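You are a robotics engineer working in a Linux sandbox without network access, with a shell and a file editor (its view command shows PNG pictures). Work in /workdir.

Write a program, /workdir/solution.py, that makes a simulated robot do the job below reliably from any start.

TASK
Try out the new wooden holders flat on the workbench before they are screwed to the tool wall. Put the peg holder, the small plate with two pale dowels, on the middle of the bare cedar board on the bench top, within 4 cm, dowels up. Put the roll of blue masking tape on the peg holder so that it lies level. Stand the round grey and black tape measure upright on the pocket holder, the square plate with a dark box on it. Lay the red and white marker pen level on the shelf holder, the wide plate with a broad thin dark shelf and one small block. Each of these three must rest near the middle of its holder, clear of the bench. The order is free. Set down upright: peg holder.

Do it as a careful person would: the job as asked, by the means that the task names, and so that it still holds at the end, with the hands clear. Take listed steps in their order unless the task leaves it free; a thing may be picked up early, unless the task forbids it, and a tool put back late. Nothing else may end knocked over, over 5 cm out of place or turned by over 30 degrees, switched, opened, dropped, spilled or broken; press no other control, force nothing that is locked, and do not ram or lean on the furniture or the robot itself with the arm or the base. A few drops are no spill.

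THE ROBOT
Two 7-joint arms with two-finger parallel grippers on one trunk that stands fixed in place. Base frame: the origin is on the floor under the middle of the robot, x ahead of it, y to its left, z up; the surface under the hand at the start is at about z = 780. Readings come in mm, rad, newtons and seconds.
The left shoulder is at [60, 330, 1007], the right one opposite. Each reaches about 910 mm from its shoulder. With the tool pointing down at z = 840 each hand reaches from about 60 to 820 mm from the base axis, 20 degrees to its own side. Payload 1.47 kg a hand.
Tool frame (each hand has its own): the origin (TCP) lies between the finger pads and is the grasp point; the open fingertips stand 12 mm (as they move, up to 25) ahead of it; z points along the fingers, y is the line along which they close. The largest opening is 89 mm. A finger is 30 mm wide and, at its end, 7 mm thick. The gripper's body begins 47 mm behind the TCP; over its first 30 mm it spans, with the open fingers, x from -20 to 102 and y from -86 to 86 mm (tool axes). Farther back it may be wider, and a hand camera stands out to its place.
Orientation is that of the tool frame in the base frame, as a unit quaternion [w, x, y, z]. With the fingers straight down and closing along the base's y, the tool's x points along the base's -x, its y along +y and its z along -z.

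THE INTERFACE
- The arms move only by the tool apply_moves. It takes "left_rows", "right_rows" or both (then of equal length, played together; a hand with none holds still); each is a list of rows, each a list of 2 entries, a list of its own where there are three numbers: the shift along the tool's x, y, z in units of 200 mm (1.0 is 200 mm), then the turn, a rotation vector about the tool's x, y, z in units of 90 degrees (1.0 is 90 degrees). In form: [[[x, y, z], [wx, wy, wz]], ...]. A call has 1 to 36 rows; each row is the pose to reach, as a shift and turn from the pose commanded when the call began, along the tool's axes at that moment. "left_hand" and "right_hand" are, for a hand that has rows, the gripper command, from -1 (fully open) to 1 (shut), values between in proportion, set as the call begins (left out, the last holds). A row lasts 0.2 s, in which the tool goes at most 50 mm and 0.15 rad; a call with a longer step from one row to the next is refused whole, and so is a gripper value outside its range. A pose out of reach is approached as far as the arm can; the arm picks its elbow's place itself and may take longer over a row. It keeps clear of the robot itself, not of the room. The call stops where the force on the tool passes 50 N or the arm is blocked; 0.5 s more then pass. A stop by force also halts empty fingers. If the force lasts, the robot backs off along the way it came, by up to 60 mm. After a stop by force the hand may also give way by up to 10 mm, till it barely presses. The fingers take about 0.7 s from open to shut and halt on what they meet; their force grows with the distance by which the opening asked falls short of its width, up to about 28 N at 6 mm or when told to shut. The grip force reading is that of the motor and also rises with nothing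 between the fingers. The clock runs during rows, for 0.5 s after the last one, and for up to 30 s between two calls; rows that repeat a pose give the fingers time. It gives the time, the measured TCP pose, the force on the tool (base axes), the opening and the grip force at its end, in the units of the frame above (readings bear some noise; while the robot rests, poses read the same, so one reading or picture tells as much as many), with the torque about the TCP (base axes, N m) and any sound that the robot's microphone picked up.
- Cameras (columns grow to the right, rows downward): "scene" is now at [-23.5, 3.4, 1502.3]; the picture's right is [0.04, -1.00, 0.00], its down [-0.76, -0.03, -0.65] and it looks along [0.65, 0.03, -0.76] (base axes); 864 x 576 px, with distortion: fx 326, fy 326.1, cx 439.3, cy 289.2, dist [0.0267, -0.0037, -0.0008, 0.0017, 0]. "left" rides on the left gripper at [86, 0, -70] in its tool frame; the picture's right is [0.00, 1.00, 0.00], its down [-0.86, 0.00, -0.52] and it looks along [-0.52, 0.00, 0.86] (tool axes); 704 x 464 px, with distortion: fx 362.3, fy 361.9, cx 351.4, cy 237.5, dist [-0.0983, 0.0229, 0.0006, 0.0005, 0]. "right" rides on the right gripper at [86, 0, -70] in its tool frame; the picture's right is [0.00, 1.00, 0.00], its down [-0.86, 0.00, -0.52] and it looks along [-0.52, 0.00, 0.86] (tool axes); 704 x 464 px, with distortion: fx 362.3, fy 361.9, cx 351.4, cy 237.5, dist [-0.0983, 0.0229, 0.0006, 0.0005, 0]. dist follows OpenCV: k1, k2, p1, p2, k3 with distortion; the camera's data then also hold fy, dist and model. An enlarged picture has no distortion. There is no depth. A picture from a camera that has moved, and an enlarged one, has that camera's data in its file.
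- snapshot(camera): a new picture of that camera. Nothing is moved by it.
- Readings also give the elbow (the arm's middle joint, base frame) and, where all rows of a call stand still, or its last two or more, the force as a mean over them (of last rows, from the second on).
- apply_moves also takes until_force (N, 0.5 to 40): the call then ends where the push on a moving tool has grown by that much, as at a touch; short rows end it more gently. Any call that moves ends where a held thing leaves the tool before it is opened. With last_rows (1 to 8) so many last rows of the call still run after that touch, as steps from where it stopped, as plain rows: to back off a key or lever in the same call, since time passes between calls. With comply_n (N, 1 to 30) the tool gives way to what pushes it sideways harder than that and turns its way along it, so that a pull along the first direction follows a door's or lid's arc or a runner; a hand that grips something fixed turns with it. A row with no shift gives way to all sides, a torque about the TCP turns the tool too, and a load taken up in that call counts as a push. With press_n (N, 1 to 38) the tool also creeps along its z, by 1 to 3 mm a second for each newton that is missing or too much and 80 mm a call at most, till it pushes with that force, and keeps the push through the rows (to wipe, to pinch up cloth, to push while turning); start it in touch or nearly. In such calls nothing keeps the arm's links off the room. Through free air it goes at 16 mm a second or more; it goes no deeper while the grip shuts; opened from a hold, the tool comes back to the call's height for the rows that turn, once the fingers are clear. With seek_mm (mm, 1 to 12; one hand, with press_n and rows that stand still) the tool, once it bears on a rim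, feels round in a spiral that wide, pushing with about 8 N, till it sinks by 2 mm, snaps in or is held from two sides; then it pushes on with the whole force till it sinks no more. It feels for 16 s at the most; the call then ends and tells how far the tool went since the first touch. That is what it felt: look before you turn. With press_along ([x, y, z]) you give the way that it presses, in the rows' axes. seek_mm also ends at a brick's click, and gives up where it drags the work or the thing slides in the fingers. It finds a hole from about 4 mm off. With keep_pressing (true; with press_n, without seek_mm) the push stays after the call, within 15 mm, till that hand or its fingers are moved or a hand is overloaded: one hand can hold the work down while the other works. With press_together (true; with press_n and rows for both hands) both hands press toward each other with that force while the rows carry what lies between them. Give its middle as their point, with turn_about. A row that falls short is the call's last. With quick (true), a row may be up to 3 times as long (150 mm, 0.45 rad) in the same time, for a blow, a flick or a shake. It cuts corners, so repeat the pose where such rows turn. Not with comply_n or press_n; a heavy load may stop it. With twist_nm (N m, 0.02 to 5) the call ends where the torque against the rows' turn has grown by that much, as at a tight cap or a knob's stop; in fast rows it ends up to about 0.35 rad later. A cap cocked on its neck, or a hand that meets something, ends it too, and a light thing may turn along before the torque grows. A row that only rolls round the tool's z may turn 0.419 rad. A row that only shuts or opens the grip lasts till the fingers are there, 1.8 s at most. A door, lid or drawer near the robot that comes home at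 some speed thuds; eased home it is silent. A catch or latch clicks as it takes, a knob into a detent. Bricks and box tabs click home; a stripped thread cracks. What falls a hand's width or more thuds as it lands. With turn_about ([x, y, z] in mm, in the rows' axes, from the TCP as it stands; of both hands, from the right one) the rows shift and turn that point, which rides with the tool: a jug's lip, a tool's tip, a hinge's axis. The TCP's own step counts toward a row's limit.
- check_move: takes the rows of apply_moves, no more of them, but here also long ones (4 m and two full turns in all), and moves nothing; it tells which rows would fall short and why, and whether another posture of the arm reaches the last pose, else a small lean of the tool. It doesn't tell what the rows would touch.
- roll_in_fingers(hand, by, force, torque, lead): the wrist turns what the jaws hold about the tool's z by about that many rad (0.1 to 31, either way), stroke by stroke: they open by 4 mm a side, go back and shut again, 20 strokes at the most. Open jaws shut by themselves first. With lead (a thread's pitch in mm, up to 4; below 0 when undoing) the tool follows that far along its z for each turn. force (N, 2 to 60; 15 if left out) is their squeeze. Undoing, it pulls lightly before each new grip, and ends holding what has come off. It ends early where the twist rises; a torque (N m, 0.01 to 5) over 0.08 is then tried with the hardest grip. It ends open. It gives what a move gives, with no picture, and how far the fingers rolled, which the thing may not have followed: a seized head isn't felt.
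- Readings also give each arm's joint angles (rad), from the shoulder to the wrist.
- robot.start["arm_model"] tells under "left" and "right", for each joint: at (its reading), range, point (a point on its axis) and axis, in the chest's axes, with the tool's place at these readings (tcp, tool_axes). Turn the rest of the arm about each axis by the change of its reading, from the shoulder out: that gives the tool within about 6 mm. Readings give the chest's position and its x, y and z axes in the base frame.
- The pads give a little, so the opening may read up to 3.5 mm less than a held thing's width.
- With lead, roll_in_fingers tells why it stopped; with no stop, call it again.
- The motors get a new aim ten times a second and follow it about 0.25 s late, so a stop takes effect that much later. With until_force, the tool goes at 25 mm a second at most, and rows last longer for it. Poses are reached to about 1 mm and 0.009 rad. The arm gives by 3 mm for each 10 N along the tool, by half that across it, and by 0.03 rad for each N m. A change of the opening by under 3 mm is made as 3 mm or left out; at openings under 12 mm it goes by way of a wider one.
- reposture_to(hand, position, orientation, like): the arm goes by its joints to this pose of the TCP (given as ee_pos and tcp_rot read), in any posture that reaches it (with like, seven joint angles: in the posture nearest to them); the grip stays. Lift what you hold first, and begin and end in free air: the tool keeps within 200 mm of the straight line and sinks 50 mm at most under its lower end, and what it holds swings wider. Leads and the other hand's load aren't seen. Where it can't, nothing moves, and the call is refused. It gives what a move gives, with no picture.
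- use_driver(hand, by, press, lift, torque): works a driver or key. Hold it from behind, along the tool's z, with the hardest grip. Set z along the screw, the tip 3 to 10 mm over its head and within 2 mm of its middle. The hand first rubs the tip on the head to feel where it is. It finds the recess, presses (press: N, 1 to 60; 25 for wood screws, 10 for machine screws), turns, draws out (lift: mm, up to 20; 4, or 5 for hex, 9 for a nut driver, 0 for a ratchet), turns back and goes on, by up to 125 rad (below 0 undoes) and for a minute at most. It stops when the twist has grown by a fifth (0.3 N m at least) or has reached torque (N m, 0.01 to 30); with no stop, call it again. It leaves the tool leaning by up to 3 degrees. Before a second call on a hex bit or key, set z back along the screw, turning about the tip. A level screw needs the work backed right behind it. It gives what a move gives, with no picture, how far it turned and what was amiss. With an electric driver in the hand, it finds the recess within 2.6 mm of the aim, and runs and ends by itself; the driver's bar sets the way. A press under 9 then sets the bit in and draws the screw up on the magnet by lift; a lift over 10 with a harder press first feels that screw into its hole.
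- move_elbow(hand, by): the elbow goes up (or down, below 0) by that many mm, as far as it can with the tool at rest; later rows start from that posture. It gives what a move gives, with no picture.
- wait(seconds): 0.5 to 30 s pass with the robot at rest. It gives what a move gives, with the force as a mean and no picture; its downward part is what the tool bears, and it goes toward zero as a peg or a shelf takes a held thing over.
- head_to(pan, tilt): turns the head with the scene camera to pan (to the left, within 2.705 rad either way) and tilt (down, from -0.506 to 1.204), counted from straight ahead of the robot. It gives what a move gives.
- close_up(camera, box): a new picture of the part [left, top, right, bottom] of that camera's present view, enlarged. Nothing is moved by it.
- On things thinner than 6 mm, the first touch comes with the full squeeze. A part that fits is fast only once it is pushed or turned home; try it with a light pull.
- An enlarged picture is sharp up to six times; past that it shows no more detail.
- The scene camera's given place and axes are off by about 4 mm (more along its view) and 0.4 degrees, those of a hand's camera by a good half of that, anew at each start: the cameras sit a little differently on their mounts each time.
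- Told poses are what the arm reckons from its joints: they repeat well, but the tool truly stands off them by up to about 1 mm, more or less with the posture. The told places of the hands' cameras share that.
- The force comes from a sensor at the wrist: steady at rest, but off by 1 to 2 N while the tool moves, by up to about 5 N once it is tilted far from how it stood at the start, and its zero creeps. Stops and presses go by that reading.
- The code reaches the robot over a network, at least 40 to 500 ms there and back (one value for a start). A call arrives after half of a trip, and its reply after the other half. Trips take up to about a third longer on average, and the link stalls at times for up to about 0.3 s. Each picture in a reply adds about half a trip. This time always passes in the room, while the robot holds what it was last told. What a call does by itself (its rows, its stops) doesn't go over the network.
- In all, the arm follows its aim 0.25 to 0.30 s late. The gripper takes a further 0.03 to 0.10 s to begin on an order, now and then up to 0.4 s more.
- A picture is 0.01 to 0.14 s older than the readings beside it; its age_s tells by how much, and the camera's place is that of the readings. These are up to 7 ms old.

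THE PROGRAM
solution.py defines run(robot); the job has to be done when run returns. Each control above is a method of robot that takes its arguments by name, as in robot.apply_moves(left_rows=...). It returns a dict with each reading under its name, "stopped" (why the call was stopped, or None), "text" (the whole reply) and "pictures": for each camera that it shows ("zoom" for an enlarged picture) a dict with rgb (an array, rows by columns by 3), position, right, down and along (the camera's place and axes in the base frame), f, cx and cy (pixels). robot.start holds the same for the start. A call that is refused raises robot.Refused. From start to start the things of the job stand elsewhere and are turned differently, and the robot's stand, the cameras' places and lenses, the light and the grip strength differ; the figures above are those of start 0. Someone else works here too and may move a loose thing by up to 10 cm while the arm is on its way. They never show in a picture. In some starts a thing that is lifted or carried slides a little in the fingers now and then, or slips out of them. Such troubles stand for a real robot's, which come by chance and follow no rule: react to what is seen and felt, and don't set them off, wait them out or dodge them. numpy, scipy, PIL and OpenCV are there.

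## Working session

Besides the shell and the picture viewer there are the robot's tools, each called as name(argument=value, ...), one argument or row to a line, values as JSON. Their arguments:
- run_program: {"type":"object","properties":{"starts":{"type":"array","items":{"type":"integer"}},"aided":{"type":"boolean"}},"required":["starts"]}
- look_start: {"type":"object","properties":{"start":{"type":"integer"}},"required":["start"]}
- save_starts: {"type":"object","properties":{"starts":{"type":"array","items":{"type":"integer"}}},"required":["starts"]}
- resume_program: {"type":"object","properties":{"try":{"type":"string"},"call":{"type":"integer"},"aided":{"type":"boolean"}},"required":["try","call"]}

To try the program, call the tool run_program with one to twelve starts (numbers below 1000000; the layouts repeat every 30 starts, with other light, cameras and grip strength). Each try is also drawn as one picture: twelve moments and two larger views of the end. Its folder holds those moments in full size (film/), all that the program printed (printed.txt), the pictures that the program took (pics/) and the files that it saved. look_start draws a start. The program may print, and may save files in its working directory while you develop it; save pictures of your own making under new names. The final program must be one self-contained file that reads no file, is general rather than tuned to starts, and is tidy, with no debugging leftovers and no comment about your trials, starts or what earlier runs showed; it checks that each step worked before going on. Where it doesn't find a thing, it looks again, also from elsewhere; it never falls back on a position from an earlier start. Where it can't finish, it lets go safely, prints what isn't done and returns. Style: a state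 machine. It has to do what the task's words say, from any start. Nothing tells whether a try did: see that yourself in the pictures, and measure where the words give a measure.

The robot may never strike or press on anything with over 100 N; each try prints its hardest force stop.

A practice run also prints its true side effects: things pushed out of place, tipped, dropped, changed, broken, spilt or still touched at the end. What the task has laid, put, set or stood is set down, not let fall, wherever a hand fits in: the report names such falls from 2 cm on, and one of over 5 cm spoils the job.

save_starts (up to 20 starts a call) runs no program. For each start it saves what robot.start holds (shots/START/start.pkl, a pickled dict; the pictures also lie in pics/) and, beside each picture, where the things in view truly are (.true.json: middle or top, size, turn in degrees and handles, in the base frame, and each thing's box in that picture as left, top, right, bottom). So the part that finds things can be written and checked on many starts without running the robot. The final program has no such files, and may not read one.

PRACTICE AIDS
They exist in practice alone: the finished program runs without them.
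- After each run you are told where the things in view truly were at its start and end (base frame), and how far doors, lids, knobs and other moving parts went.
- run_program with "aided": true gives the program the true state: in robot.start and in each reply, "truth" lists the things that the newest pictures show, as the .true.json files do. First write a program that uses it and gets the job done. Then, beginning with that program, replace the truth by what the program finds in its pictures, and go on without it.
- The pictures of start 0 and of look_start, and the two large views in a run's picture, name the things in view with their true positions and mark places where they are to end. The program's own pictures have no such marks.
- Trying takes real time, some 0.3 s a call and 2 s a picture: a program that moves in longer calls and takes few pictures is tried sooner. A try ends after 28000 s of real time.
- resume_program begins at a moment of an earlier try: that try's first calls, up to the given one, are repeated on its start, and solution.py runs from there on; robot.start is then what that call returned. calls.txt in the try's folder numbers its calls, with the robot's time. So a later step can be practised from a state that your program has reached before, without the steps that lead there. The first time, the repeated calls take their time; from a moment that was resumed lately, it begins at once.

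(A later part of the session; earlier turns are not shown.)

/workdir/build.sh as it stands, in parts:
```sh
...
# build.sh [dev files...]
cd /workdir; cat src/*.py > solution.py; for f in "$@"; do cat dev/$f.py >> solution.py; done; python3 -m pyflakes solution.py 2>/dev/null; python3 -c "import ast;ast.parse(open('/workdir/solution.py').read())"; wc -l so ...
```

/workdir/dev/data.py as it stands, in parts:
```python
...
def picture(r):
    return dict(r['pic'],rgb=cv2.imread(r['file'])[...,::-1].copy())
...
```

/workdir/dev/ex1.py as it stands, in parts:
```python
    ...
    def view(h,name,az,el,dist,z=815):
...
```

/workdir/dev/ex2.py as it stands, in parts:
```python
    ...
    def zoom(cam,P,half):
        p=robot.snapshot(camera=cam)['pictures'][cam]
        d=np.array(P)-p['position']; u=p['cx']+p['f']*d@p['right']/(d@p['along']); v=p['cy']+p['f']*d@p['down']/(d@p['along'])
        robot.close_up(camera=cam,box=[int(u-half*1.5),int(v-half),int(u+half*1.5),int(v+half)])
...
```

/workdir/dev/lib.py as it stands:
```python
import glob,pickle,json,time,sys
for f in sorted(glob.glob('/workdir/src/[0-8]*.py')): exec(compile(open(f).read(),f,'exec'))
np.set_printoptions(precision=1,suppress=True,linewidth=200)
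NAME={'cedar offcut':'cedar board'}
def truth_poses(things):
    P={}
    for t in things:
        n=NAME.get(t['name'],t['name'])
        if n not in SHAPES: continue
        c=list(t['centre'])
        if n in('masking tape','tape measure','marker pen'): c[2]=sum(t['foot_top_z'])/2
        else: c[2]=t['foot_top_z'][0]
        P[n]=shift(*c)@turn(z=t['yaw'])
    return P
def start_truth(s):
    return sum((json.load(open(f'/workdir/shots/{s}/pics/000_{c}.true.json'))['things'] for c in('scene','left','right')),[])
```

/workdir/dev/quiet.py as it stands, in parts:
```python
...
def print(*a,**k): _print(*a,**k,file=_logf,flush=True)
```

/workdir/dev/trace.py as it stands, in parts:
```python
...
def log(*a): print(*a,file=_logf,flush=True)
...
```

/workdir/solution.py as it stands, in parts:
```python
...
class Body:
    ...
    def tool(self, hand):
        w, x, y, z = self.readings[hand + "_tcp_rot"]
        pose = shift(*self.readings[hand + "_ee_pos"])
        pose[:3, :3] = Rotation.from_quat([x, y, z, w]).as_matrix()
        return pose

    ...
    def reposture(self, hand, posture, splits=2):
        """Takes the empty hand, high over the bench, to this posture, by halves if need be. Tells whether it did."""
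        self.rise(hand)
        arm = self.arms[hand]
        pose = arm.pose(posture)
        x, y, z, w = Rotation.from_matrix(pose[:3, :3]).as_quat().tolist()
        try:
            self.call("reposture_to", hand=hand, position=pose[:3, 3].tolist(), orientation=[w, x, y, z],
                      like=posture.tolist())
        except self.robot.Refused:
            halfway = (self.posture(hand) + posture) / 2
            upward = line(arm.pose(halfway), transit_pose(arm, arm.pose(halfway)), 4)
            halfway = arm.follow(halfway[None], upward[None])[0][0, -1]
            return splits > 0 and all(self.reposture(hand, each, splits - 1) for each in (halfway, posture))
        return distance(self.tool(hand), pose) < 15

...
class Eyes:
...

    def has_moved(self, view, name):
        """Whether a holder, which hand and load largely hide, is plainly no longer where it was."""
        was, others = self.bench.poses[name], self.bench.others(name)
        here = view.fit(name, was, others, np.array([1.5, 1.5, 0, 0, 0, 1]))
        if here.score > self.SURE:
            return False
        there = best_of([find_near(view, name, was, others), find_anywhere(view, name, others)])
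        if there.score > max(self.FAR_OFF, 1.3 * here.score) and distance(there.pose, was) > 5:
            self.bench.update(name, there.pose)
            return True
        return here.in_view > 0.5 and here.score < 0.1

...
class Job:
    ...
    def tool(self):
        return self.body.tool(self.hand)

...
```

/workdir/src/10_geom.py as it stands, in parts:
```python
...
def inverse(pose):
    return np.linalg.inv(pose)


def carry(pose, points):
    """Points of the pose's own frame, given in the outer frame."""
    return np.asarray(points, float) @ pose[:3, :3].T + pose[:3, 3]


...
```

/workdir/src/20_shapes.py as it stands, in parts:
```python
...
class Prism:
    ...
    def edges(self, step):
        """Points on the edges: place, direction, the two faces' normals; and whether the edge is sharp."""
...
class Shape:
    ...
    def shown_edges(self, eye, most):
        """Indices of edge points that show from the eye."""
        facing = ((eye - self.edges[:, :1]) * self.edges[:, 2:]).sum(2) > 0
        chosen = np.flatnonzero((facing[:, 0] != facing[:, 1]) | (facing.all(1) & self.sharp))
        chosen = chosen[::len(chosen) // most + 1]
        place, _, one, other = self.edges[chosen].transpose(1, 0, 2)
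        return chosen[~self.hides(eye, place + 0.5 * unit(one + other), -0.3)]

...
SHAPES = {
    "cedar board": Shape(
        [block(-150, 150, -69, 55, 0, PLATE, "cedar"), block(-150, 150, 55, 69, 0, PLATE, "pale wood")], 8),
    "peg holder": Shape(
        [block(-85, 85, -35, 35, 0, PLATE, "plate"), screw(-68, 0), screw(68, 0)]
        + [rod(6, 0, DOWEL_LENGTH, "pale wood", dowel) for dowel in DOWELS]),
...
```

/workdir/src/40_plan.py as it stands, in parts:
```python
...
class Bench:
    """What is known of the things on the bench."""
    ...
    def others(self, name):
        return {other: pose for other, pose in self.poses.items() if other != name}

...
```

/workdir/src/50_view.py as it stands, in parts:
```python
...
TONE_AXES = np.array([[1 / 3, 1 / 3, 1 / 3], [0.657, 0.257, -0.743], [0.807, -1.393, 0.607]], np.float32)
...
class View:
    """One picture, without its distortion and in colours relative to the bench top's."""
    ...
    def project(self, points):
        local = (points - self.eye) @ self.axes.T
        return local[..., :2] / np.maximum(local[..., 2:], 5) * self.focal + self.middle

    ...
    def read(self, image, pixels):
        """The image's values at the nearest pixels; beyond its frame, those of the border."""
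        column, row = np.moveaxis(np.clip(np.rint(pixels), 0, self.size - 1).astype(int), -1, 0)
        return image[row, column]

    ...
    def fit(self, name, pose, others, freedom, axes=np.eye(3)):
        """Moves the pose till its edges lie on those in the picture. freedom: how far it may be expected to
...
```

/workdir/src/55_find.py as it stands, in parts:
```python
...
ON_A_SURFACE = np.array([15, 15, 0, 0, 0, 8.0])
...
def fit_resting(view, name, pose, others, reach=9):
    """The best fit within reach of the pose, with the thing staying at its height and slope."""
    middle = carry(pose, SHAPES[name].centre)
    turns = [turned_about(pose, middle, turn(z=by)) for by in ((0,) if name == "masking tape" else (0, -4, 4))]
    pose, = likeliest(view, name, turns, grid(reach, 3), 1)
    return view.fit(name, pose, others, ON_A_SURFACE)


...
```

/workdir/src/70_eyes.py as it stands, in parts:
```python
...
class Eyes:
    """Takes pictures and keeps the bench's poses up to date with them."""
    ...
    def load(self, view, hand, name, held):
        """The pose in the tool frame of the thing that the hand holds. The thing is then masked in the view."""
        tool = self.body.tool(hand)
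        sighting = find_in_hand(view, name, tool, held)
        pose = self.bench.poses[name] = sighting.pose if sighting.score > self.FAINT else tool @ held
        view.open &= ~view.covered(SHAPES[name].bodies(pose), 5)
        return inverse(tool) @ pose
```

View /workdir/runs/009_start8/film.png

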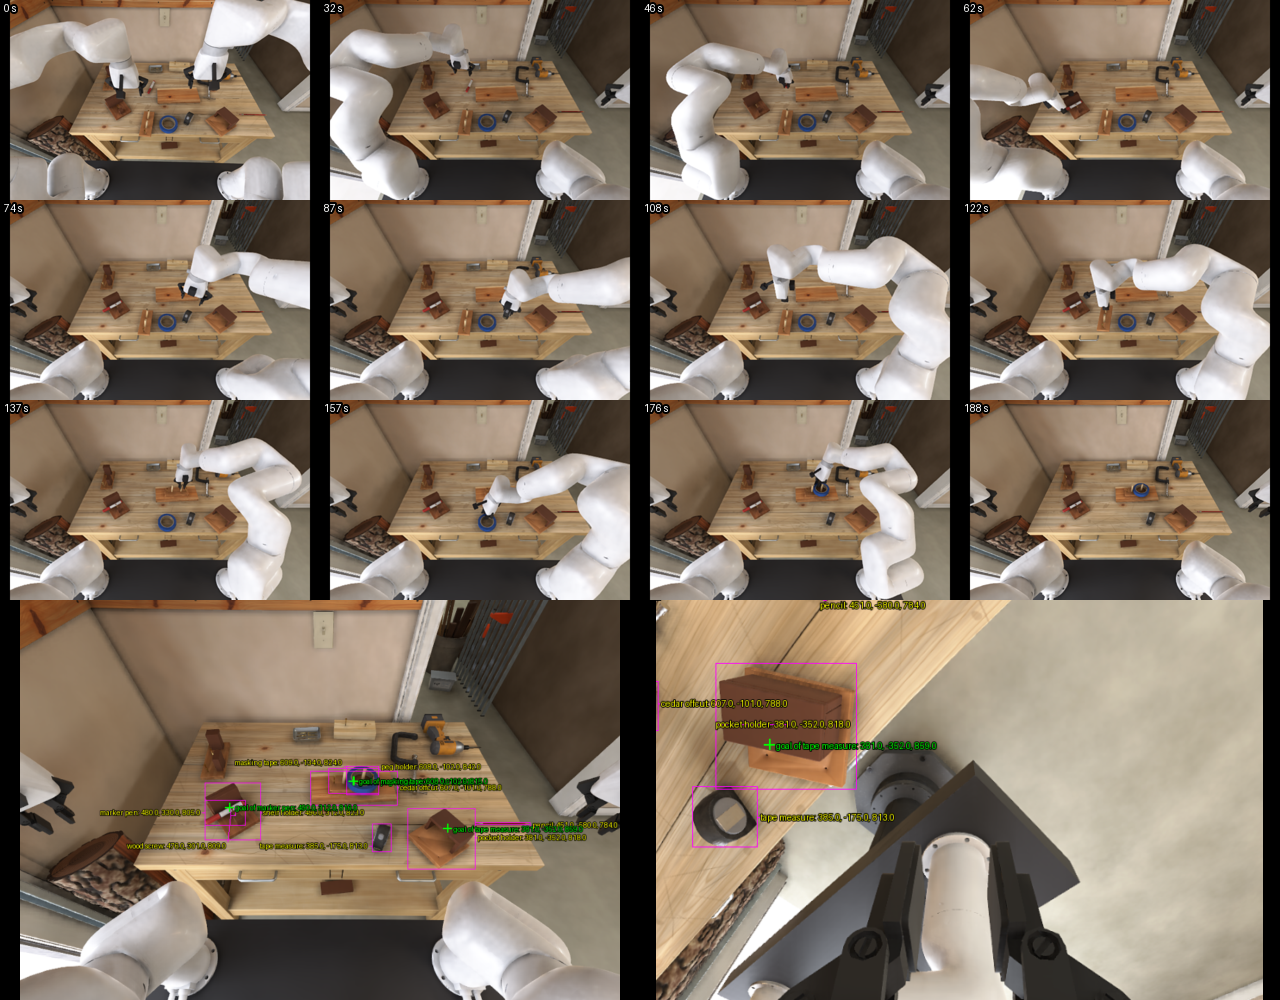

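```bash
cd /workdir && echo == 11; grep -E "tape measure|->|stopped|held|text" runs/009_start11/log.txt | awk -F'[][]' '$2>=37 && $2<=62' | cut -c1-180; echo == 6;  grep -E "peg holder|->|stopped|held|text" runs/009_start6/log.txt | awk -F'[][]' '$2>=96' | cut -c1-180; echo == 7; grep -E "marker|->|stopped|held|text" runs/009_start7/log.txt | awk -F'[][]' '$2>=6 && $2<=45' | cut -c1-180; echo == 9;  grep -E "peg holder|masking" runs/009_start9/log.txt | tail -6| cut -c1-180
```

```text
== 11
     [37] tape measure SEEN near 0.53 v0.97 far 0.41 moved 0 [ 371. -196.  814.] err [-2.  2.  1.] tilt 0/1
[37] t=81 cpu 0.7 AIM -> GRIP tcp [ 371. -196.  821.] gap 64.0 place [ 438. -369.  897.]
[39] t=86 cpu 0.0 GRIP -> CARRY tcp [ 371. -196.  905.] gap 32.0 place [ 438. -369.  897.]
     [40] held 0.60 change [  2.9   4.2 -40.6] 9deg err [-0.  2.  4.] tilt 9/1
     [41] stopped: stopped in row 10 (right hand): the held thing left the tool; the commanded pose is now the measured one
[41] t=89 cpu 0.3 CARRY -> LOST tcp [ 435. -379.  983.] gap 0.0 place [ 435. -381.  937.]
[41] t=89 cpu 0.0 LOST -> SURVEY tcp [ 435. -379.  983.] gap 0.0 place [ 435. -381.  937.]
     [43] tape measure SEEN fallen 0.65 moved -1 [ 440. -332.  889.] err [0. 1. 1.] tilt 0/1
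[43] t=91 cpu 15.9 SURVEY -> CHOOSE 
[43] t=91 cpu 0.4 CHOOSE -> APPROACH tape measure right cost 0.2 lean 0 skew 0 
[45] t=112 cpu 0.0 APPROACH -> AIM tcp [ 440. -332. 1007.] gap 64.0 place [ 438. -369.  897.]
     [47] tape measure SEEN near 0.60 v1.00 moved 2 [ 439. -332.  890.] err [-1.  1.  1.] tilt 0/1
[47] t=113 cpu 0.3 AIM -> AIM tcp [ 440. -332. 1007.] gap 64.0 place [ 438. -369.  897.]
     [49] tape measure SEEN near 0.54 v1.00 far 0.54 moved 1 [ 438. -332.  890.] err [-2.  1.  1.] tilt 0/1
[49] t=117 cpu 1.5 AIM -> AIM tcp [ 439. -332.  938.] gap 64.0 place [ 438. -369.  897.]
     [51] tape measure SEEN near 0.49 v1.00 far 0.49 moved 1 [ 438. -333.  890.] err [-2.  0.  1.] tilt 0/1
[51] t=121 cpu 2.0 AIM -> GRIP tcp [ 438. -333.  898.] gap 64.0 place [ 438. -369.  897.]
[53] t=127 cpu 0.0 GRIP -> CARRY tcp [ 438. -333.  942.] gap 32.0 place [ 438. -369.  897.]
     [54] held 0.66 change [-1.7  0.6 -0.3] 2deg err [-2.  1.  1.] tilt 2/1
[55] t=128 cpu 0.3 CARRY -> CARRY tcp [ 438. -371.  943.] gap 32.0 place [ 438. -371.  898.]
     [56] held 0.69 change [-0.8  0.4  0.3] 1deg err [-2.  1.  1.] tilt 0/2
[57] t=130 cpu 0.4 CARRY -> LOWER tcp [ 439. -371.  942.] gap 32.0 place [ 439. -371.  897.]
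     [59] held 0.68 change [ 0.1 -0.2 -0.1] 0deg err [-2.  1.  1.] tilt 0/2
[59] t=132 cpu 0.2 LOWER -> TOUCH_DOWN tcp [ 438. -370.  916.] gap 32.0 place [ 438. -370.  898.]
     [60] stopped: stopped in row 17 (right hand): the force on the tool changed by as much as was asked; the commanded pose now 
     [61] held 0.64 change [0.3 0.6 0.3] 0deg err [-1.  1.  1.] tilt 0/1
[61] t=136 cpu 0.2 TOUCH_DOWN -> RELEASE tcp [ 438. -370.  899.] gap 32.0 place [ 438. -370.  898.]
== 6
     [96] held 0.76 change [ 0.1  0.1 -0.2] 1deg err [1. 0. 0.] tilt 3/3
[96] t=193 cpu 0.2 TOUCH_DOWN -> RELEASE tcp [635.  74. 850.] gap 20.4 place [635.  74. 845.]
[100] t=198 cpu 0.4 RELEASE -> SURVEY tcp [610.  84. 955.] gap 26.9 place [635.  74. 845.]
     [103] peg holder SEEN near 0.40 v0.62 far 0.15 moved 13 [662.  33. 796.] err [10. -0.  0.] tilt 0/0 ERRBIG
[103] t=202 cpu 8.2 SURVEY -> CHOOSE 
[103] t=202 cpu 0.8 CHOOSE -> APPROACH masking tape left cost 1.9 lean 26 skew 0 
[105] t=218 cpu 0.0 APPROACH -> AIM tcp [556.  74. 983.] gap 40.0 place [604.  73. 845.]
[107] t=219 cpu 0.4 AIM -> AIM tcp [555.  75. 944.] gap 40.0 place [604.  73. 845.]
[109] t=223 cpu 0.2 AIM -> AIM tcp [586.  74. 880.] gap 40.0 place [604.  73. 845.]
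[111] t=226 cpu 1.3 AIM -> GRIP tcp [606.  77. 845.] gap 40.0 place [604.  73. 845.]
[113] t=232 cpu 0.0 GRIP -> CARRY tcp [605.  78. 966.] gap 22.7 place [604.  73. 845.]
     [114] held 0.27 change [  1.7   0.7 -14.5] 17deg err [ 3. -3. -2.] tilt 17/14
     [114] peg holder GONE near 0.21 v0.72 far 0.13 moved 0 [662.  33. 796.] err [10. -0.  0.] tilt 0/0 ERRBIG
[114] t=232 cpu 1.8 CARRY -> SEEK_HOLDER tcp [605.  78. 966.] gap 22.7 place [604.  73. 845.]
     [116] held 0.25 change [  1.3   0.5 -14.1] 17deg err [ 3. -4. -2.] tilt 17/14
     [116] peg holder SEEN near 0.71 v0.65 moved 12 [650.  32. 796.] err [-2. -1.  0.] tilt 0/0
[116] t=236 cpu 0.3 SEEK_HOLDER -> CARRY tcp [ 605.   77. 1095.] gap 22.7 place [604.  73. 845.]
     [117] held 0.27 change [  1.3   0.8 -13.6] 17deg err [ 3. -3. -1.] tilt 17/14
     [117] peg holder SEEN near 0.71 v0.65 moved 0 [650.  32. 796.] err [-2. -1.  0.] tilt 0/0
[118] t=238 cpu 0.4 CARRY -> LOWER tcp [ 593.   73. 1089.] gap 22.4 place [594.  73. 845.]
     [121] held 0.68 change [-2.   2.2 -9.8] 10deg err [-1. -0. -0.] tilt 10/10
[121] t=248 cpu 1.4 LOWER -> TOUCH_DOWN tcp [594.  73. 864.] gap 21.6 place [596.  71. 855.]
     [123] stopped: stopped in row 4 (left hand): the force on the tool changed by as much as was asked; the commanded pose now li
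     [124] held 0.67 change [-1.2 -0.7  4.7] 6deg err [-0.  0. -0.] tilt 7/8
[124] t=253 cpu 0.2 TOUCH_DOWN -> RELEASE tcp [606.  72. 858.] gap 20.4 place [606.  72. 855.]
[128] t=258 cpu 0.4 RELEASE -> SURVEY tcp [557.  68. 956.] gap 26.9 place [606.  72. 855.]
     [131] peg holder SEEN near 0.45 v0.72 far 0.15 moved 3 [652.  33. 796.] err [0. 0. 0.] tilt 0/0
[131] t=263 cpu 8.2 SURVEY -> CHOOSE 
[131] t=263 cpu 0.0 CHOOSE -> FINISH 
[131] t=263 cpu 0.0 FINISH -> DONE tcp [ 254.  511. 1098.] gap 26.9 place [606.  72. 855.]
== 7
[6] t=41 cpu 0.0 APPROACH -> AIM tcp [ 778. -121.  991.] gap 34.3 place [556. 202. 812.]
     [8] marker pen SEEN near 0.68 v1.00 moved 6 [825. -27. 789.] err [-3.  0. -0.] tilt 0/0
[8] t=42 cpu 0.2 AIM -> AIM tcp [ 788. -118.  892.] gap 34.3 place [556. 202. 812.]
     [10] marker pen SEEN near 0.04 v0.54 far 0.78 moved 94 [890. -95. 789.] err [-3.  1. -1.] tilt 0/72
[10] t=46 cpu 0.4 AIM -> BACK_OFF tcp [805. -75. 842.] gap 34.3 place [556. 202. 812.]
[11] t=48 cpu 0.0 BACK_OFF -> CHOOSE tcp [ 780. -116.  892.] gap 34.3 place [556. 202. 812.]
[11] t=48 cpu 0.3 CHOOSE -> APPROACH marker pen right cost 15.3 lean 52 skew -42 FETCH
[14] t=52 cpu 0.0 APPROACH -> AIM tcp [ 821. -154.  991.] gap 54.2 place [572. 221. 810.]
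     [16] marker pen SEEN near 0.76 v0.95 moved 0 [889. -95. 789.] err [-4.  1. -1.] tilt 0/72
[16] t=54 cpu 0.2 AIM -> AIM tcp [ 821. -154.  878.] gap 54.2 place [572. 221. 810.]
     [18] marker pen SEEN near 0.65 v0.83 moved 0 [890. -95. 789.] err [-3.  1. -1.] tilt 0/72
[18] t=58 cpu 0.2 AIM -> AIM tcp [ 860. -114.  834.] gap 54.2 place [572. 221. 810.]
     [20] marker pen SEEN near 0.61 v0.75 moved 0 [890. -95. 789.] err [-3.  1. -1.] tilt 0/72
[20] t=60 cpu 0.2 AIM -> GRIP tcp [882. -93. 810.] gap 54.2 place [572. 221. 810.]
[22] t=64 cpu 0.0 GRIP -> CARRY tcp [883. -93. 848.] gap 16.8 place [572. 221. 810.]
     [23] held 0.18 change [-0.9  0.6 -1.4] 3deg err [-8.  4.  2.] tilt 2/78 ERRBIG
[24] t=69 cpu 0.3 CARRY -> CARRY tcp [572. 222. 861.] gap 16.8 place [572. 221. 810.]
     [25] held 0.13 change [1.2 0.4 0. ] 2deg err [-7.  3.  4.] tilt 1/78
[26] t=70 cpu 0.3 CARRY -> LOWER tcp [572. 222. 861.] gap 16.8 place [572. 221. 810.]
     [28] held 0.15 change [ 0.6  0.1 -1.2] 2deg err [-7.  2.  4.] tilt 2/78
[28] t=72 cpu 0.2 LOWER -> TOUCH_DOWN tcp [571. 221. 828.] gap 16.8 place [572. 221. 810.]
     [29] stopped: stopped in row 14 (right hand): the force on the tool changed by as much as was asked; the commanded pose now 
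     [30] held 0.25 change [-2.9  1.  -2.3] 4deg err [-10.   4.   2.] tilt 3/79 ERRBIG
[30] t=76 cpu 0.2 TOUCH_DOWN -> RELEASE tcp [571. 221. 816.] gap 16.8 place [572. 221. 810.]
     [34] marker pen SEEN near 0.69 v1.00 moved 3 [573. 223. 789.] err [-3.  0. -1.] tilt 0/72
[34] t=80 cpu 0.3 RELEASE -> SURVEY tcp [520. 151. 882.] gap 26.9 place [572. 221. 810.]
     [37] marker pen SEEN near 0.68 v1.00 moved 5 [576. 220. 789.] err [ 0. -3. -1.] tilt 0/72
[37] t=87 cpu 2.2 SURVEY -> CHOOSE 
[37] t=87 cpu 1.0 CHOOSE -> APPROACH marker pen left cost 3.4 lean 8 skew 0 
[39] t=95 cpu 0.0 APPROACH -> AIM tcp [598. 293. 979.] gap 34.3 place [534. 520. 824.]
     [41] marker pen SEEN near 0.63 v0.85 moved 3 [579. 222. 789.] err [ 3. -1. -1.] tilt 0/72
[41] t=96 cpu 0.4 AIM -> AIM tcp [598. 292. 916.] gap 34.3 place [534. 520. 824.]
     [43] marker pen SEEN near 0.62 v0.81 moved 1 [578. 222. 789.] err [ 2. -1. -1.] tilt 0/72
[43] t=100 cpu 0.2 AIM -> AIM tcp [598. 286. 848.] gap 34.3 place [534. 520. 824.]
     [45] marker pen SEEN near 0.62 v0.81 moved 1 [578. 223. 789.] err [ 2.  0. -1.] tilt 0/72
[45] t=103 cpu 0.2 AIM -> GRIP tcp [597. 281. 807.] gap 34.3 place [534. 520. 824.]
== 9
     [90] peg holder SEEN near 0.58 v0.68 moved 2 [599. -33. 796.] err [-0. -1.  0.] tilt 0/0
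     [100] masking tape SEEN near 0.88 v0.96 moved 1 [593.  -1. 824.] err [-0. -0.  0.] tilt 0/0
     [103] peg holder SEEN near 0.41 v0.64 far 0.20 moved 17 [616. -33. 796.] err [17. -0.  0.] tilt 0/0 ERRBIG
     [103] masking tape SEEN near 0.84 v0.96 moved 17 [594.  -2. 824.] err [ 1. -1.  0.] tilt 0/0
FINAL peg holder [ -4.  -17.3  16. ] True tries 1
FINAL masking tape [-35.  -15.5  28.3] True tries 1
```

```bash
cd /workdir && cat dev/ov.py dev/data.py | head -90; python3 - <<'EOF'
import pickle,json,glob
L=pickle.load(open('/workdir/runs/009_start9/log.pkl','rb'))
for i in (0,4,103): print(i,L[i][0],{c:list(p) for c,p in L[i][3]['pictures'].items()})
print(open(sorted(glob.glob('/workdir/runs/009_start9/pics/*zoom.json'))[0]).read())
print(L[4][3]['pictures'])
print(sum(len(l[3]['pictures']) for l in L),len(glob.glob('/workdir/runs/009_start9/pics/*.png')))
print(L[4][3]['truth'][0])
EOF
```

```text
exec(open('/workdir/dev/data.py').read())
def tone_image(v):
    return np.clip(np.exp(v.tones@np.linalg.inv(TONE_AXES).T+[5.12,4.92,4.65])-10,0,255).astype(np.uint8)[...,::-1].copy()
def draw(v,im,name,pose,col):
    sh=SHAPES[name]; eye=carry(inverse(pose),v.eye); E=sh.edges
    a=((eye-E[:,0])*E[:,2]).sum(1)>0; b=((eye-E[:,0])*E[:,3]).sum(1)>0
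    k=((a^b)|(a&b&sh.sharp))&~sh.hides(eye,E[:,0]+.4*unit(E[:,2]+E[:,3]),-.2)
    for u in v.project(carry(pose,E[k,0])): cv2.circle(im,(int(u[0]*8),int(u[1]*8)),6,col,-1,cv2.LINE_AA,3)
def sheet(ims,out,cols=3,w=600):
    ims=[cv2.resize(i,(w,w*2//3),interpolation=cv2.INTER_AREA) for i in ims]
    while len(ims)%cols: ims.append(ims[0]*0)
    cv2.imwrite(out,np.vstack([np.hstack(ims[i:i+cols]) for i in range(0,len(ims),cols)]))
if __name__=='__main__' and sys.argv[0].endswith('ov.py'):
    R=records(sys.argv[1]); ims=[]
    for i in map(int,sys.argv[2:]):
        r=R[i]; v=View(picture(r),r['poses'],finger_bodies(r['tool'],r['gap']) if r['hand'] else ())
        im=tone_image(v); im[~v.open]=im[~v.open]//2+np.uint8([60,0,0])
        for n,p in r['poses'].items(): draw(v,im,n,p,(0,255,0))
        cv2.putText(im,os.path.basename(r['file']),(5,20),0,.7,(0,255,255),2); ims.append(im)
    sheet(ims,'/workdir/v/a.png')
exec(open('/workdir/dev/lib.py').read())
import os
from scipy.spatial.transform import Rotation as Rot
def tool_of(r,h):
    w,x,y,z=r[h+'_tcp_rot']; T=shift(*r[h+'_ee_pos']); T[:3,:3]=Rot.from_quat([x,y,z,w]).as_matrix(); return T
def records(run):
    log=pickle.load(open(run+'/log.pkl','rb'))
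    files=[f for f in sorted(glob.glob(run+'/pics/*.png'),key=lambda f:int(os.path.basename(f).split('_')[0])) if not os.path.basename(f).startswith('000')]
    out=[];known={};read=dict(log[0][3]);k=0
    for i,(name,tag,a,rep) in enumerate(log):
        read.update(rep)
        for t in rep.get('truth',[]): known[NAME.get(t['name'],t['name'])]=t
        if name in('snapshot','close_up'):
            (cam,p),=rep['pictures'].items(); f=files[k];k+=1
            assert cam in f,(f,cam)
            h=a['camera'] if a['camera'] in HANDS else None
            out.append(dict(file=f,cam=cam,pic=p,tag=tag,call=i,hand=h,tool=h and tool_of(read,h),gap=h and read[h+'_finger_gap'],force=h and read[h+'_finger_force'],
                 truth={n:t for n,t in known.items() if n in SHAPES},seen=[NAME.get(t['name'],t['name']) for t in rep.get('truth',[])],poses=truth_poses(known.values())))
    import re
    ph={};n=None
    if os.path.exists(run+'/log.txt'):
      for l in open(run+'/log.txt'):
        m=re.match(r'(\w+ \w+) (left|right) cost',l)
        if m: n=m.group(1)
        m=re.match(r'  \[(\d+)\] (\w+) t=',l)
        if m: ph.setdefault(int(m.group(1)),(n,m.group(2)))
    for r in out: r['target'],r['phase']=ph.get(r['call'],(None,None))
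    return out
def picture(r):
    return dict(r['pic'],rgb=cv2.imread(r['file'])[...,::-1].copy())
RUNS=sorted(glob.glob('/workdir/runs/00[467]_*'))
_M={}
def start_view(run,h,mount=np.eye(4),own=False):
    st=pickle.load(open(run+'/log.pkl','rb'))[0][3]
    p=dict(st['pictures'][h],rgb=cv2.imread(f'{run}/pics/000_{h}.png')[...,::-1].copy()); T=tool_of(st,h)
    return View(p,{},finger_bodies(T,89) if own else (),mount),T
def mount_of(run,h):
    if (run,h) not in _M: _M[run,h]=hand_camera_mount(*start_view(run,h))
    return _M[run,h]
def view_of(run,r,P,extra=[]):
    return View(picture(r),P,finger_bodies(r['tool'],r['gap'])+extra,mount_of(run,r['hand']))
0 start {'scene': ['position', 'right', 'down', 'along', 'f', 'cx', 'cy', 'fy', 'dist', 'model', 'age_s'], 'right': ['position', 'right', 'down', 'along', 'f', 'cx', 'cy', 'fy', 'dist', 'model', 'age_s'], 'left': ['position', 'right', 'down', 'along', 'f', 'cx', 'cy', 'fy', 'dist', 'model', 'age_s']}
4 close_up {'zoom': ['position', 'right', 'down', 'along', 'f', 'cx', 'cy', 'age_s']}
103 close_up {'zoom': ['position', 'right', 'down', 'along', 'f', 'cx', 'cy', 'age_s']}
{"position": [-25.7, -0.1, 1499.0], "right": [-0.0007, -1.0, 0.0], "down": [-0.7836, 0.0006, -0.6212], "along": [0.6212, -0.0005, -0.7836], "f": 604.0, "cx": 433.9, "cy": 287.9, "age_s": 0.024}
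{'zoom': {'position': array([-2.570e+01, -1.000e-01,  1.499e+03]), 'right': array([-7.e-04, -1.e+00,  0.e+00]), 'down': array([-7.836e-01,  6.000e-04, -6.212e-01]), 'along': array([ 6.212e-01, -5.000e-04, -7.836e-01]), 'f': 604.0, 'cx': 433.9, 'cy': 287.9, 'age_s': 0.024}}
40 40
{'name': 'peg holder', 'centre': [425.0, 235.0, 826.0], 'size': [170.0, 70.0, 92.0], 'yaw': -70.0, 'tilt': 0, 'foot_top_z': [780.0, 872.0]}
```

```bash
cd /workdir && cat dev/lib.py | head -40; cat > dev/replay.py <<'EOF'
"""replay.py RUN...: replays a run with its own solution.py and stores every locate/load/has_moved call in RUN/cases.pkl"""
import sys,os,glob,pickle,copy,cv2,numpy as np
def replay(run):
    run=os.path.abspath(run)
    L=pickle.load(open(run+'/log.pkl','rb'))
    files=[f for f in sorted(glob.glob(run+'/pics/*.png'),key=lambda f:int(os.path.basename(f).split('_')[0])) if not os.path.basename(f).startswith('000')]
    def load(p,f): return dict(p,rgb=cv2.imread(f)[...,::-1].copy(),file=f)
    class R:
        class Refused(Exception): pass
        def __init__(s):
            s.i=0; s.k=0; s.start=dict(L[0][3]); s.start['pictures']={c:load(p,f'{run}/pics/000_{c}.png') for c,p in s.start['pictures'].items()}
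        def __getattr__(s,name):
            def f(**a):
                n,_,args,rep=L[s.i+1]
                if n!=name or (name=='reposture_to' and np.abs(np.subtract(a['position'],args['position'])).max()>1):
                    if name=='reposture_to': raise s.Refused('x')
                    raise SystemError('diverged at %d'%s.i)
                s.i+=1; rep=dict(rep); pics={}
                for c,p in rep['pictures'].items(): pics[c]=load(p,files[s.k]); s.k+=1
                rep['pictures']=pics; return rep
            return f
    os.makedirs('/tmp/rp%d'%os.getpid(),exist_ok=True); os.chdir('/tmp/rp%d'%os.getpid())
    import types; M=types.ModuleType('sol'); sys.modules['sol']=M; G=M.__dict__
    exec(compile(open(run+'/solution.py').read(),'sol','exec'),G)
    V,E=G['View'],G['Eyes']; vi=V.__init__; cases=[]
    def init(s,picture,known,own=(),mount=np.eye(4)):
        vi(s,picture,known,own,mount); s.made=({k:v for k,v in picture.items() if k!='rgb'},dict(known),own,mount)
    V.__init__=init
    def wrap(what):
        f=getattr(E,what)
        def g(s,view,*a,**k):
            c=dict(what=what,run=run,call=G['_spy'].n,made=view.made,open=np.packbits(view.open),a=a,k=k,poses=dict(s.bench.poses),handled=set(s.handled),truth=dict(G['_spy'].truth),tools={h:s.body.tool(h) for h in G['HANDS']},aligning=bool(s.first_views))
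            r=f(s,view,*a,**k); c['result']=getattr(r,'name',r); c['after']=dict(s.bench.poses); cases.append(c); return r
        setattr(E,what,g)
    for w in('locate','load','has_moved'): wrap(w)
    try: G['run'](R())
    except SystemError as e: print(run,e)
    pickle.dump(cases,open(run+'/cases.pkl','wb')); print(run,len(cases),flush=True)
if __name__=='__main__':
    for r in [os.path.abspath(a) for a in sys.argv[1:]]: replay(r)
EOF
export OMP_NUM_THREADS=1; ls -d runs/008_* runs/009_* | xargs -P2 -n1 python3 dev/replay.py
```

```text
import glob,pickle,json,time,sys
for f in sorted(glob.glob('/workdir/src/[0-8]*.py')): exec(compile(open(f).read(),f,'exec'))
np.set_printoptions(precision=1,suppress=True,linewidth=200)
NAME={'cedar offcut':'cedar board'}
def truth_poses(things):
    P={}
    for t in things:
        n=NAME.get(t['name'],t['name'])
        if n not in SHAPES: continue
        c=list(t['centre'])
        if n in('masking tape','tape measure','marker pen'): c[2]=sum(t['foot_top_z'])/2
        else: c[2]=t['foot_top_z'][0]
        P[n]=shift(*c)@turn(z=t['yaw'])
    return P
def start_truth(s):
    return sum((json.load(open(f'/workdir/shots/{s}/pics/000_{c}.true.json'))['things'] for c in('scene','left','right')),[])
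/workdir/runs/008_start1 106
/workdir/runs/008_start13 115
/workdir/runs/009_start0 82
/workdir/runs/009_start10 82
/workdir/runs/009_start11 93
/workdir/runs/009_start12 97
/workdir/runs/009_start2 82
/workdir/runs/009_start3 82
/workdir/runs/009_start5 97
/workdir/runs/009_start4 120
/workdir/runs/009_start7 99
/workdir/runs/009_start6 102
Not done: the tape measure is not on the pocket holder; no way was found to put it there.
/workdir/runs/009_start8 76
/workdir/runs/009_start9 82
```

```bash
cd /workdir && cat > dev/cases.py <<'EOF'
exec(open('/workdir/dev/lib.py').read())
import os
def cases(pat='*'):
    return [c for f in sorted(glob.glob(f'/workdir/runs/{pat}/cases.pkl')) for c in pickle.load(open(f,'rb'))]
_last=[None,None]
def view_of(c):
    p,known,own,mount=c['made']; key=(p['file'],c['aligning'])
    if _last[0]!=key:
        _last[:]=key,View(dict(p,rgb=cv2.imread(p['file'])[...,::-1].copy()),known,own,mount)
    v=_last[1]; v.open=np.unpackbits(c['open'])[:v.open.size].reshape(v.open.shape)>0
    return v
def eyes_of(c):
    e=Eyes.__new__(Eyes); e.bench=Bench(c['poses']); e.handled=set(c['handled']); return e
def err(c,n,pose):
    t=c['truth'].get(n); return np.linalg.norm(carry(pose,SHAPES[n].centre)-t['centre']) if t else np.nan
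def tag(c): return '%s[%d] %s %s'%(os.path.basename(c['run']),c['call'],os.path.basename(c['made'][0]['file'])[4:-4],c['a'][0] if c['what']!='load' else c['a'][1])
def tone_image(v):
    return np.clip(np.exp(v.tones@np.linalg.inv(TONE_AXES).T+[5.12,4.92,4.65])-10,0,255).astype(np.uint8)[...,::-1].copy()
def crop(v,items,r=70,k=5):
    """items: (name,pose,colour)"""
    m=v.project(carry(items[0][1],SHAPES[items[0][0]].centre)); A=np.float32([[k,0,(r-m[0])*k],[0,k,(r-m[1])*k]])
    im=tone_image(v); im[~v.open]=im[~v.open]//2+np.uint8([60,0,0]); im=cv2.warpAffine(im,A,(2*r*k,2*r*k),flags=cv2.INTER_CUBIC)
    for name,pose,col in items:
        sh=SHAPES[name]
        for u in v.project(carry(pose,sh.edges[sh.shown_edges(carry(inverse(pose),v.eye),600),0])): cv2.circle(im,tuple(np.int32(A@[*u,1]).tolist()),1,col,-1)
    return im
EOF
cat > /tmp/t.py <<'EOF'
exec(open('/workdir/dev/cases.py').read())
for c in cases():
    if c['what']!='locate' or c['aligning']: continue
    n=c['a'][0]; was=c['poses'].get(n)
    if was is None: continue
    v=view_of(c); o=Bench(c['poses']).others(n)
    a=v.fit(n,was,o,ON_A_SURFACE)
    if a.score>.5 : continue
    t=v.fit(n,was,o,np.array([1.5,1.5,0,0,0,1])); b=fit_resting(v,n,was,o,21)
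    print('%-45s was err %3.0f | tight %.2f e%3.0f | fit %.2f e%3.0f | wide %.2f e%3.0f | view %.2f'%(tag(c),err(c,n,was),t.score,err(c,n,t.pose),a.score,err(c,n,a.pose),b.score,err(c,n,b.pose),a.in_view),c['result'],'%.0f'%err(c,n,c['after'][n]))
EOF
OMP_NUM_THREADS=1 python3 /tmp/t.py
```

```text
008_start1[10] left marker pen                was err  77 | tight 0.01 e 78 | fit 0.01 e 85 | wide 0.01 e 72 | view 0.84 GONE 77
008_start1[14] zoom marker pen                was err 100 | tight 0.00 e100 | fit 0.01 e106 | wide 0.01 e121 | view 1.00 SEEN 2
008_start1[72] right tape measure             was err   1 | tight 0.50 e  1 | fit 0.50 e  2 | wide 0.50 e  1 | view 1.00 SEEN 2
008_start1[96] left peg holder                was err   4 | tight 0.38 e  4 | fit 0.38 e  4 | wide 0.38 e  4 | view 0.96 SEEN 4
008_start1[138] zoom peg holder               was err   1 | tight 0.40 e  1 | fit 0.41 e  1 | wide 0.42 e  1 | view 0.73 SEEN 1
008_start13[28] zoom cedar board              was err   0 | tight 0.32 e  1 | fit 0.32 e  1 | wide 0.32 e  1 | view 1.00 SEEN 1
008_start13[28] zoom pocket holder            was err   1 | tight 0.09 e  1 | fit 0.10 e  1 | wide 0.09 e  1 | view 1.00 GONE 1
008_start13[53] left marker pen               was err   2 | tight 0.45 e  3 | fit 0.45 e  3 | wide 0.45 e  3 | view 0.79 SEEN 3
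008_start13[64] right tape measure            was err   3 | tight 0.48 e  3 | fit 0.41 e  3 | wide 0.41 e  3 | view 0.90 SEEN 3
008_start13[77] right tape measure            was err   3 | tight 0.53 e  3 | fit 0.49 e  2 | wide 0.52 e  3 | view 1.00 SEEN 2
008_start13[79] right tape measure            was err   2 | tight 0.46 e  3 | fit 0.46 e  3 | wide 0.46 e  3 | view 0.87 SEEN 8
008_start13[85] right tape measure            was err   8 | tight 0.45 e  8 | fit 0.41 e  6 | wide 0.40 e  6 | view 1.00 SEEN 3
008_start13[89] right tape measure            was err   4 | tight 0.40 e  3 | fit 0.40 e  3 | wide 0.41 e  3 | view 0.92 SEEN 9
008_start13[95] right tape measure            was err   9 | tight 0.42 e  8 | fit 0.45 e  6 | wide 0.44 e  6 | view 1.00 SEEN 3
008_start13[99] right tape measure            was err   4 | tight 0.42 e  3 | fit 0.42 e  3 | wide 0.46 e  7 | view 0.97 SEEN 8
008_start13[165] zoom peg holder              was err   3 | tight 0.47 e  3 | fit 0.48 e  3 | wide 0.42 e 15 | view 0.78 SEEN 3
009_start0[29] zoom marker pen                was err   4 | tight 0.48 e  3 | fit 0.46 e  2 | wide 0.45 e  2 | view 0.29 HIDDEN 4
009_start0[53] zoom marker pen                was err   4 | tight 0.47 e  3 | fit 0.45 e  2 | wide 0.44 e  2 | view 0.29 HIDDEN 4
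009_start0[77] zoom marker pen                was err   4 | tight 0.48 e  3 | fit 0.47 e  2 | wide 0.47 e  2 | view 0.29 HIDDEN 4
009_start0[103] zoom peg holder               was err   3 | tight 0.46 e  2 | fit 0.46 e  2 | wide 0.42 e  8 | view 0.77 SEEN 3
009_start0[103] zoom marker pen               was err   4 | tight 0.48 e  3 | fit 0.46 e  2 | wide 0.46 e  2 | view 0.28 HIDDEN 4
009_start10[61] left peg holder               was err   1 | tight 0.44 e  1 | fit 0.44 e  1 | wide 0.44 e  1 | view 0.96 SEEN 1
009_start10[85] left masking tape             was err   1 | tight 0.43 e  1 | fit 0.44 e  1 | wide 0.44 e  1 | view 0.85 SEEN 1
009_start10[103] zoom peg holder              was err   1 | tight 0.41 e  2 | fit 0.41 e  1 | wide 0.34 e 14 | view 0.77 SEEN 3
009_start11[12] left marker pen               was err   3 | tight 0.46 e  3 | fit 0.46 e  3 | wide 0.46 e  3 | view 0.95 SEEN 3
009_start11[43] zoom pocket holder            was err   2 | tight 0.35 e  2 | fit 0.36 e  1 | wide 0.36 e  1 | view 1.00 SEEN 1
009_start11[51] right tape measure            was err   2 | tight 0.49 e  2 | fit 0.49 e  2 | wide 0.49 e  2 | view 1.00 SEEN 2
009_start11[117] zoom peg holder              was err   1 | tight 0.44 e  1 | fit 0.44 e  1 | wide 0.36 e 19 | view 0.79 SEEN 1
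009_start12[37] left marker pen               was err   1 | tight 0.44 e  1 | fit 0.43 e  2 | wide 0.43 e  2 | view 0.97 SEEN 2
009_start12[84] left peg holder               was err   1 | tight 0.49 e  1 | fit 0.49 e  1 | wide 0.49 e  1 | view 0.96 SEEN 1
009_start12[86] left peg holder               was err   1 | tight 0.40 e  1 | fit 0.40 e  1 | wide 0.40 e  1 | view 0.94 SEEN 1
009_start12[128] zoom peg holder              was err   1 | tight 0.44 e  1 | fit 0.45 e  1 | wide 0.39 e  8 | view 0.79 SEEN 1
009_start2[12] left marker pen                was err   2 | tight 0.42 e  2 | fit 0.42 e  3 | wide 0.42 e  3 | view 0.91 SEEN 3
009_start2[103] zoom peg holder               was err   1 | tight 0.44 e  1 | fit 0.45 e  2 | wide 0.45 e  2 | view 0.73 SEEN 2
009_start3[103] zoom peg holder               was err   1 | tight 0.45 e  1 | fit 0.44 e  1 | wide 0.43 e 14 | view 0.72 SEEN 2
009_start4[25] right marker pen               was err   1 | tight 0.47 e  1 | fit 0.43 e  1 | wide 0.43 e  1 | view 1.00 SEEN 1
009_start4[55] left shelf holder              was err   2 | tight 0.49 e  2 | fit 0.49 e  2 | wide 0.49 e  2 | view 0.69 SEEN 2
009_start4[99] left peg holder                was err   1 | tight 0.34 e  1 | fit 0.34 e  1 | wide 0.34 e  1 | view 0.95 SEEN 1
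009_start4[104] left cedar board              was err   1 | tight 0.49 e  2 | fit 0.49 e  2 | wide 0.30 e 15 | view 0.84 SEEN 2
009_start4[121] left masking tape             was err  64 | tight 0.02 e 64 | fit 0.03 e 57 | wide 0.03 e 41 | view 0.91 SEEN 1
009_start4[164] zoom peg holder               was err   1 | tight 0.39 e  1 | fit 0.38 e  1 | wide 0.34 e 15 | view 0.70 SEEN 1
009_start5[60] right tape measure             was err   4 | tight 0.49 e  4 | fit 0.49 e  4 | wide 0.49 e  4 | view 1.00 SEEN 4
009_start5[62] right tape measure             was err   4 | tight 0.44 e  4 | fit 0.43 e  4 | wide 0.43 e  4 | view 1.00 SEEN 4
009_start5[128] zoom peg holder               was err   3 | tight 0.45 e  4 | fit 0.47 e  7 | wide 0.47 e  7 | view 0.70 SEEN 7
009_start6[17] left shelf holder              was err   1 | tight 0.47 e  1 | fit 0.47 e  1 | wide 0.47 e  1 | view 0.67 SEEN 1
009_start6[59] left peg holder                was err   2 | tight 0.49 e  2 | fit 0.49 e  2 | wide 0.49 e  2 | view 0.96 SEEN 2
009_start6[61] left peg holder                was err   2 | tight 0.37 e  2 | fit 0.36 e  2 | wide 0.36 e  2 | view 0.94 SEEN 2
009_start6[90] right peg holder               was err   4 | tight 0.56 e  2 | fit 0.46 e  3 | wide 0.24 e 18 | view 0.59 SEEN 3
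009_start6[103] zoom peg holder               was err   4 | tight 0.43 e  2 | fit 0.45 e  1 | wide 0.42 e 10 | view 0.73 SEEN 10
009_start6[111] left masking tape             was err   1 | tight 0.49 e  1 | fit 0.49 e  1 | wide 0.49 e  1 | view 0.82 SEEN 1
009_start6[114] left peg holder               was err  10 | tight 0.21 e 11 | fit 0.21 e 11 | wide 0.21 e  2 | view 0.72 GONE 10
009_start6[131] zoom peg holder               was err   2 | tight 0.43 e  1 | fit 0.45 e  1 | wide 0.26 e 15 | view 0.72 SEEN 1
009_start7[10] right marker pen               was err  97 | tight 0.00 e 97 | fit 0.00 e 92 | wide 0.04 e 61 | view 0.93 SEEN 4
009_start7[59] left marker pen                was err   3 | tight 0.42 e  3 | fit 0.42 e  3 | wide 0.42 e  3 | view 0.83 SEEN 3
009_start7[62] zoom marker pen                was err   4 | tight 0.40 e  4 | fit 0.36 e  4 | wide 0.37 e  4 | view 0.34 HIDDEN 4
009_start7[70] right tape measure             was err   3 | tight 0.44 e  4 | fit 0.46 e  4 | wide 0.46 e  4 | view 0.81 SEEN 4
009_start7[86] zoom marker pen                was err   4 | tight 0.38 e  4 | fit 0.37 e  4 | wide 0.38 e  4 | view 0.34 HIDDEN 4
009_start7[110] zoom marker pen               was err   4 | tight 0.40 e  4 | fit 0.38 e  4 | wide 0.38 e  4 | view 0.34 HIDDEN 4
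009_start7[136] zoom peg holder               was err   0 | tight 0.48 e  2 | fit 0.50 e  3 | wide 0.50 e  3 | view 0.75 SEEN 3
009_start7[136] zoom marker pen               was err   4 | tight 0.39 e  4 | fit 0.37 e  4 | wide 0.38 e  4 | view 0.34 HIDDEN 4
009_start8[94] zoom peg holder                was err   1 | tight 0.44 e  2 | fit 0.46 e  3 | wide 0.46 e  3 | view 0.74 SEEN 3
009_start9[26] left marker pen                was err   2 | tight 0.47 e  1 | fit 0.47 e  1 | wide 0.47 e  1 | view 0.81 SEEN 1
009_start9[61] right peg holder               was err   2 | tight 0.44 e  2 | fit 0.44 e  2 | wide 0.44 e  2 | view 0.94 SEEN 2
009_start9[103] zoom peg holder               was err   0 | tight 0.46 e  2 | fit 0.46 e  2 | wide 0.37 e  8 | view 0.72 SEEN 17
```

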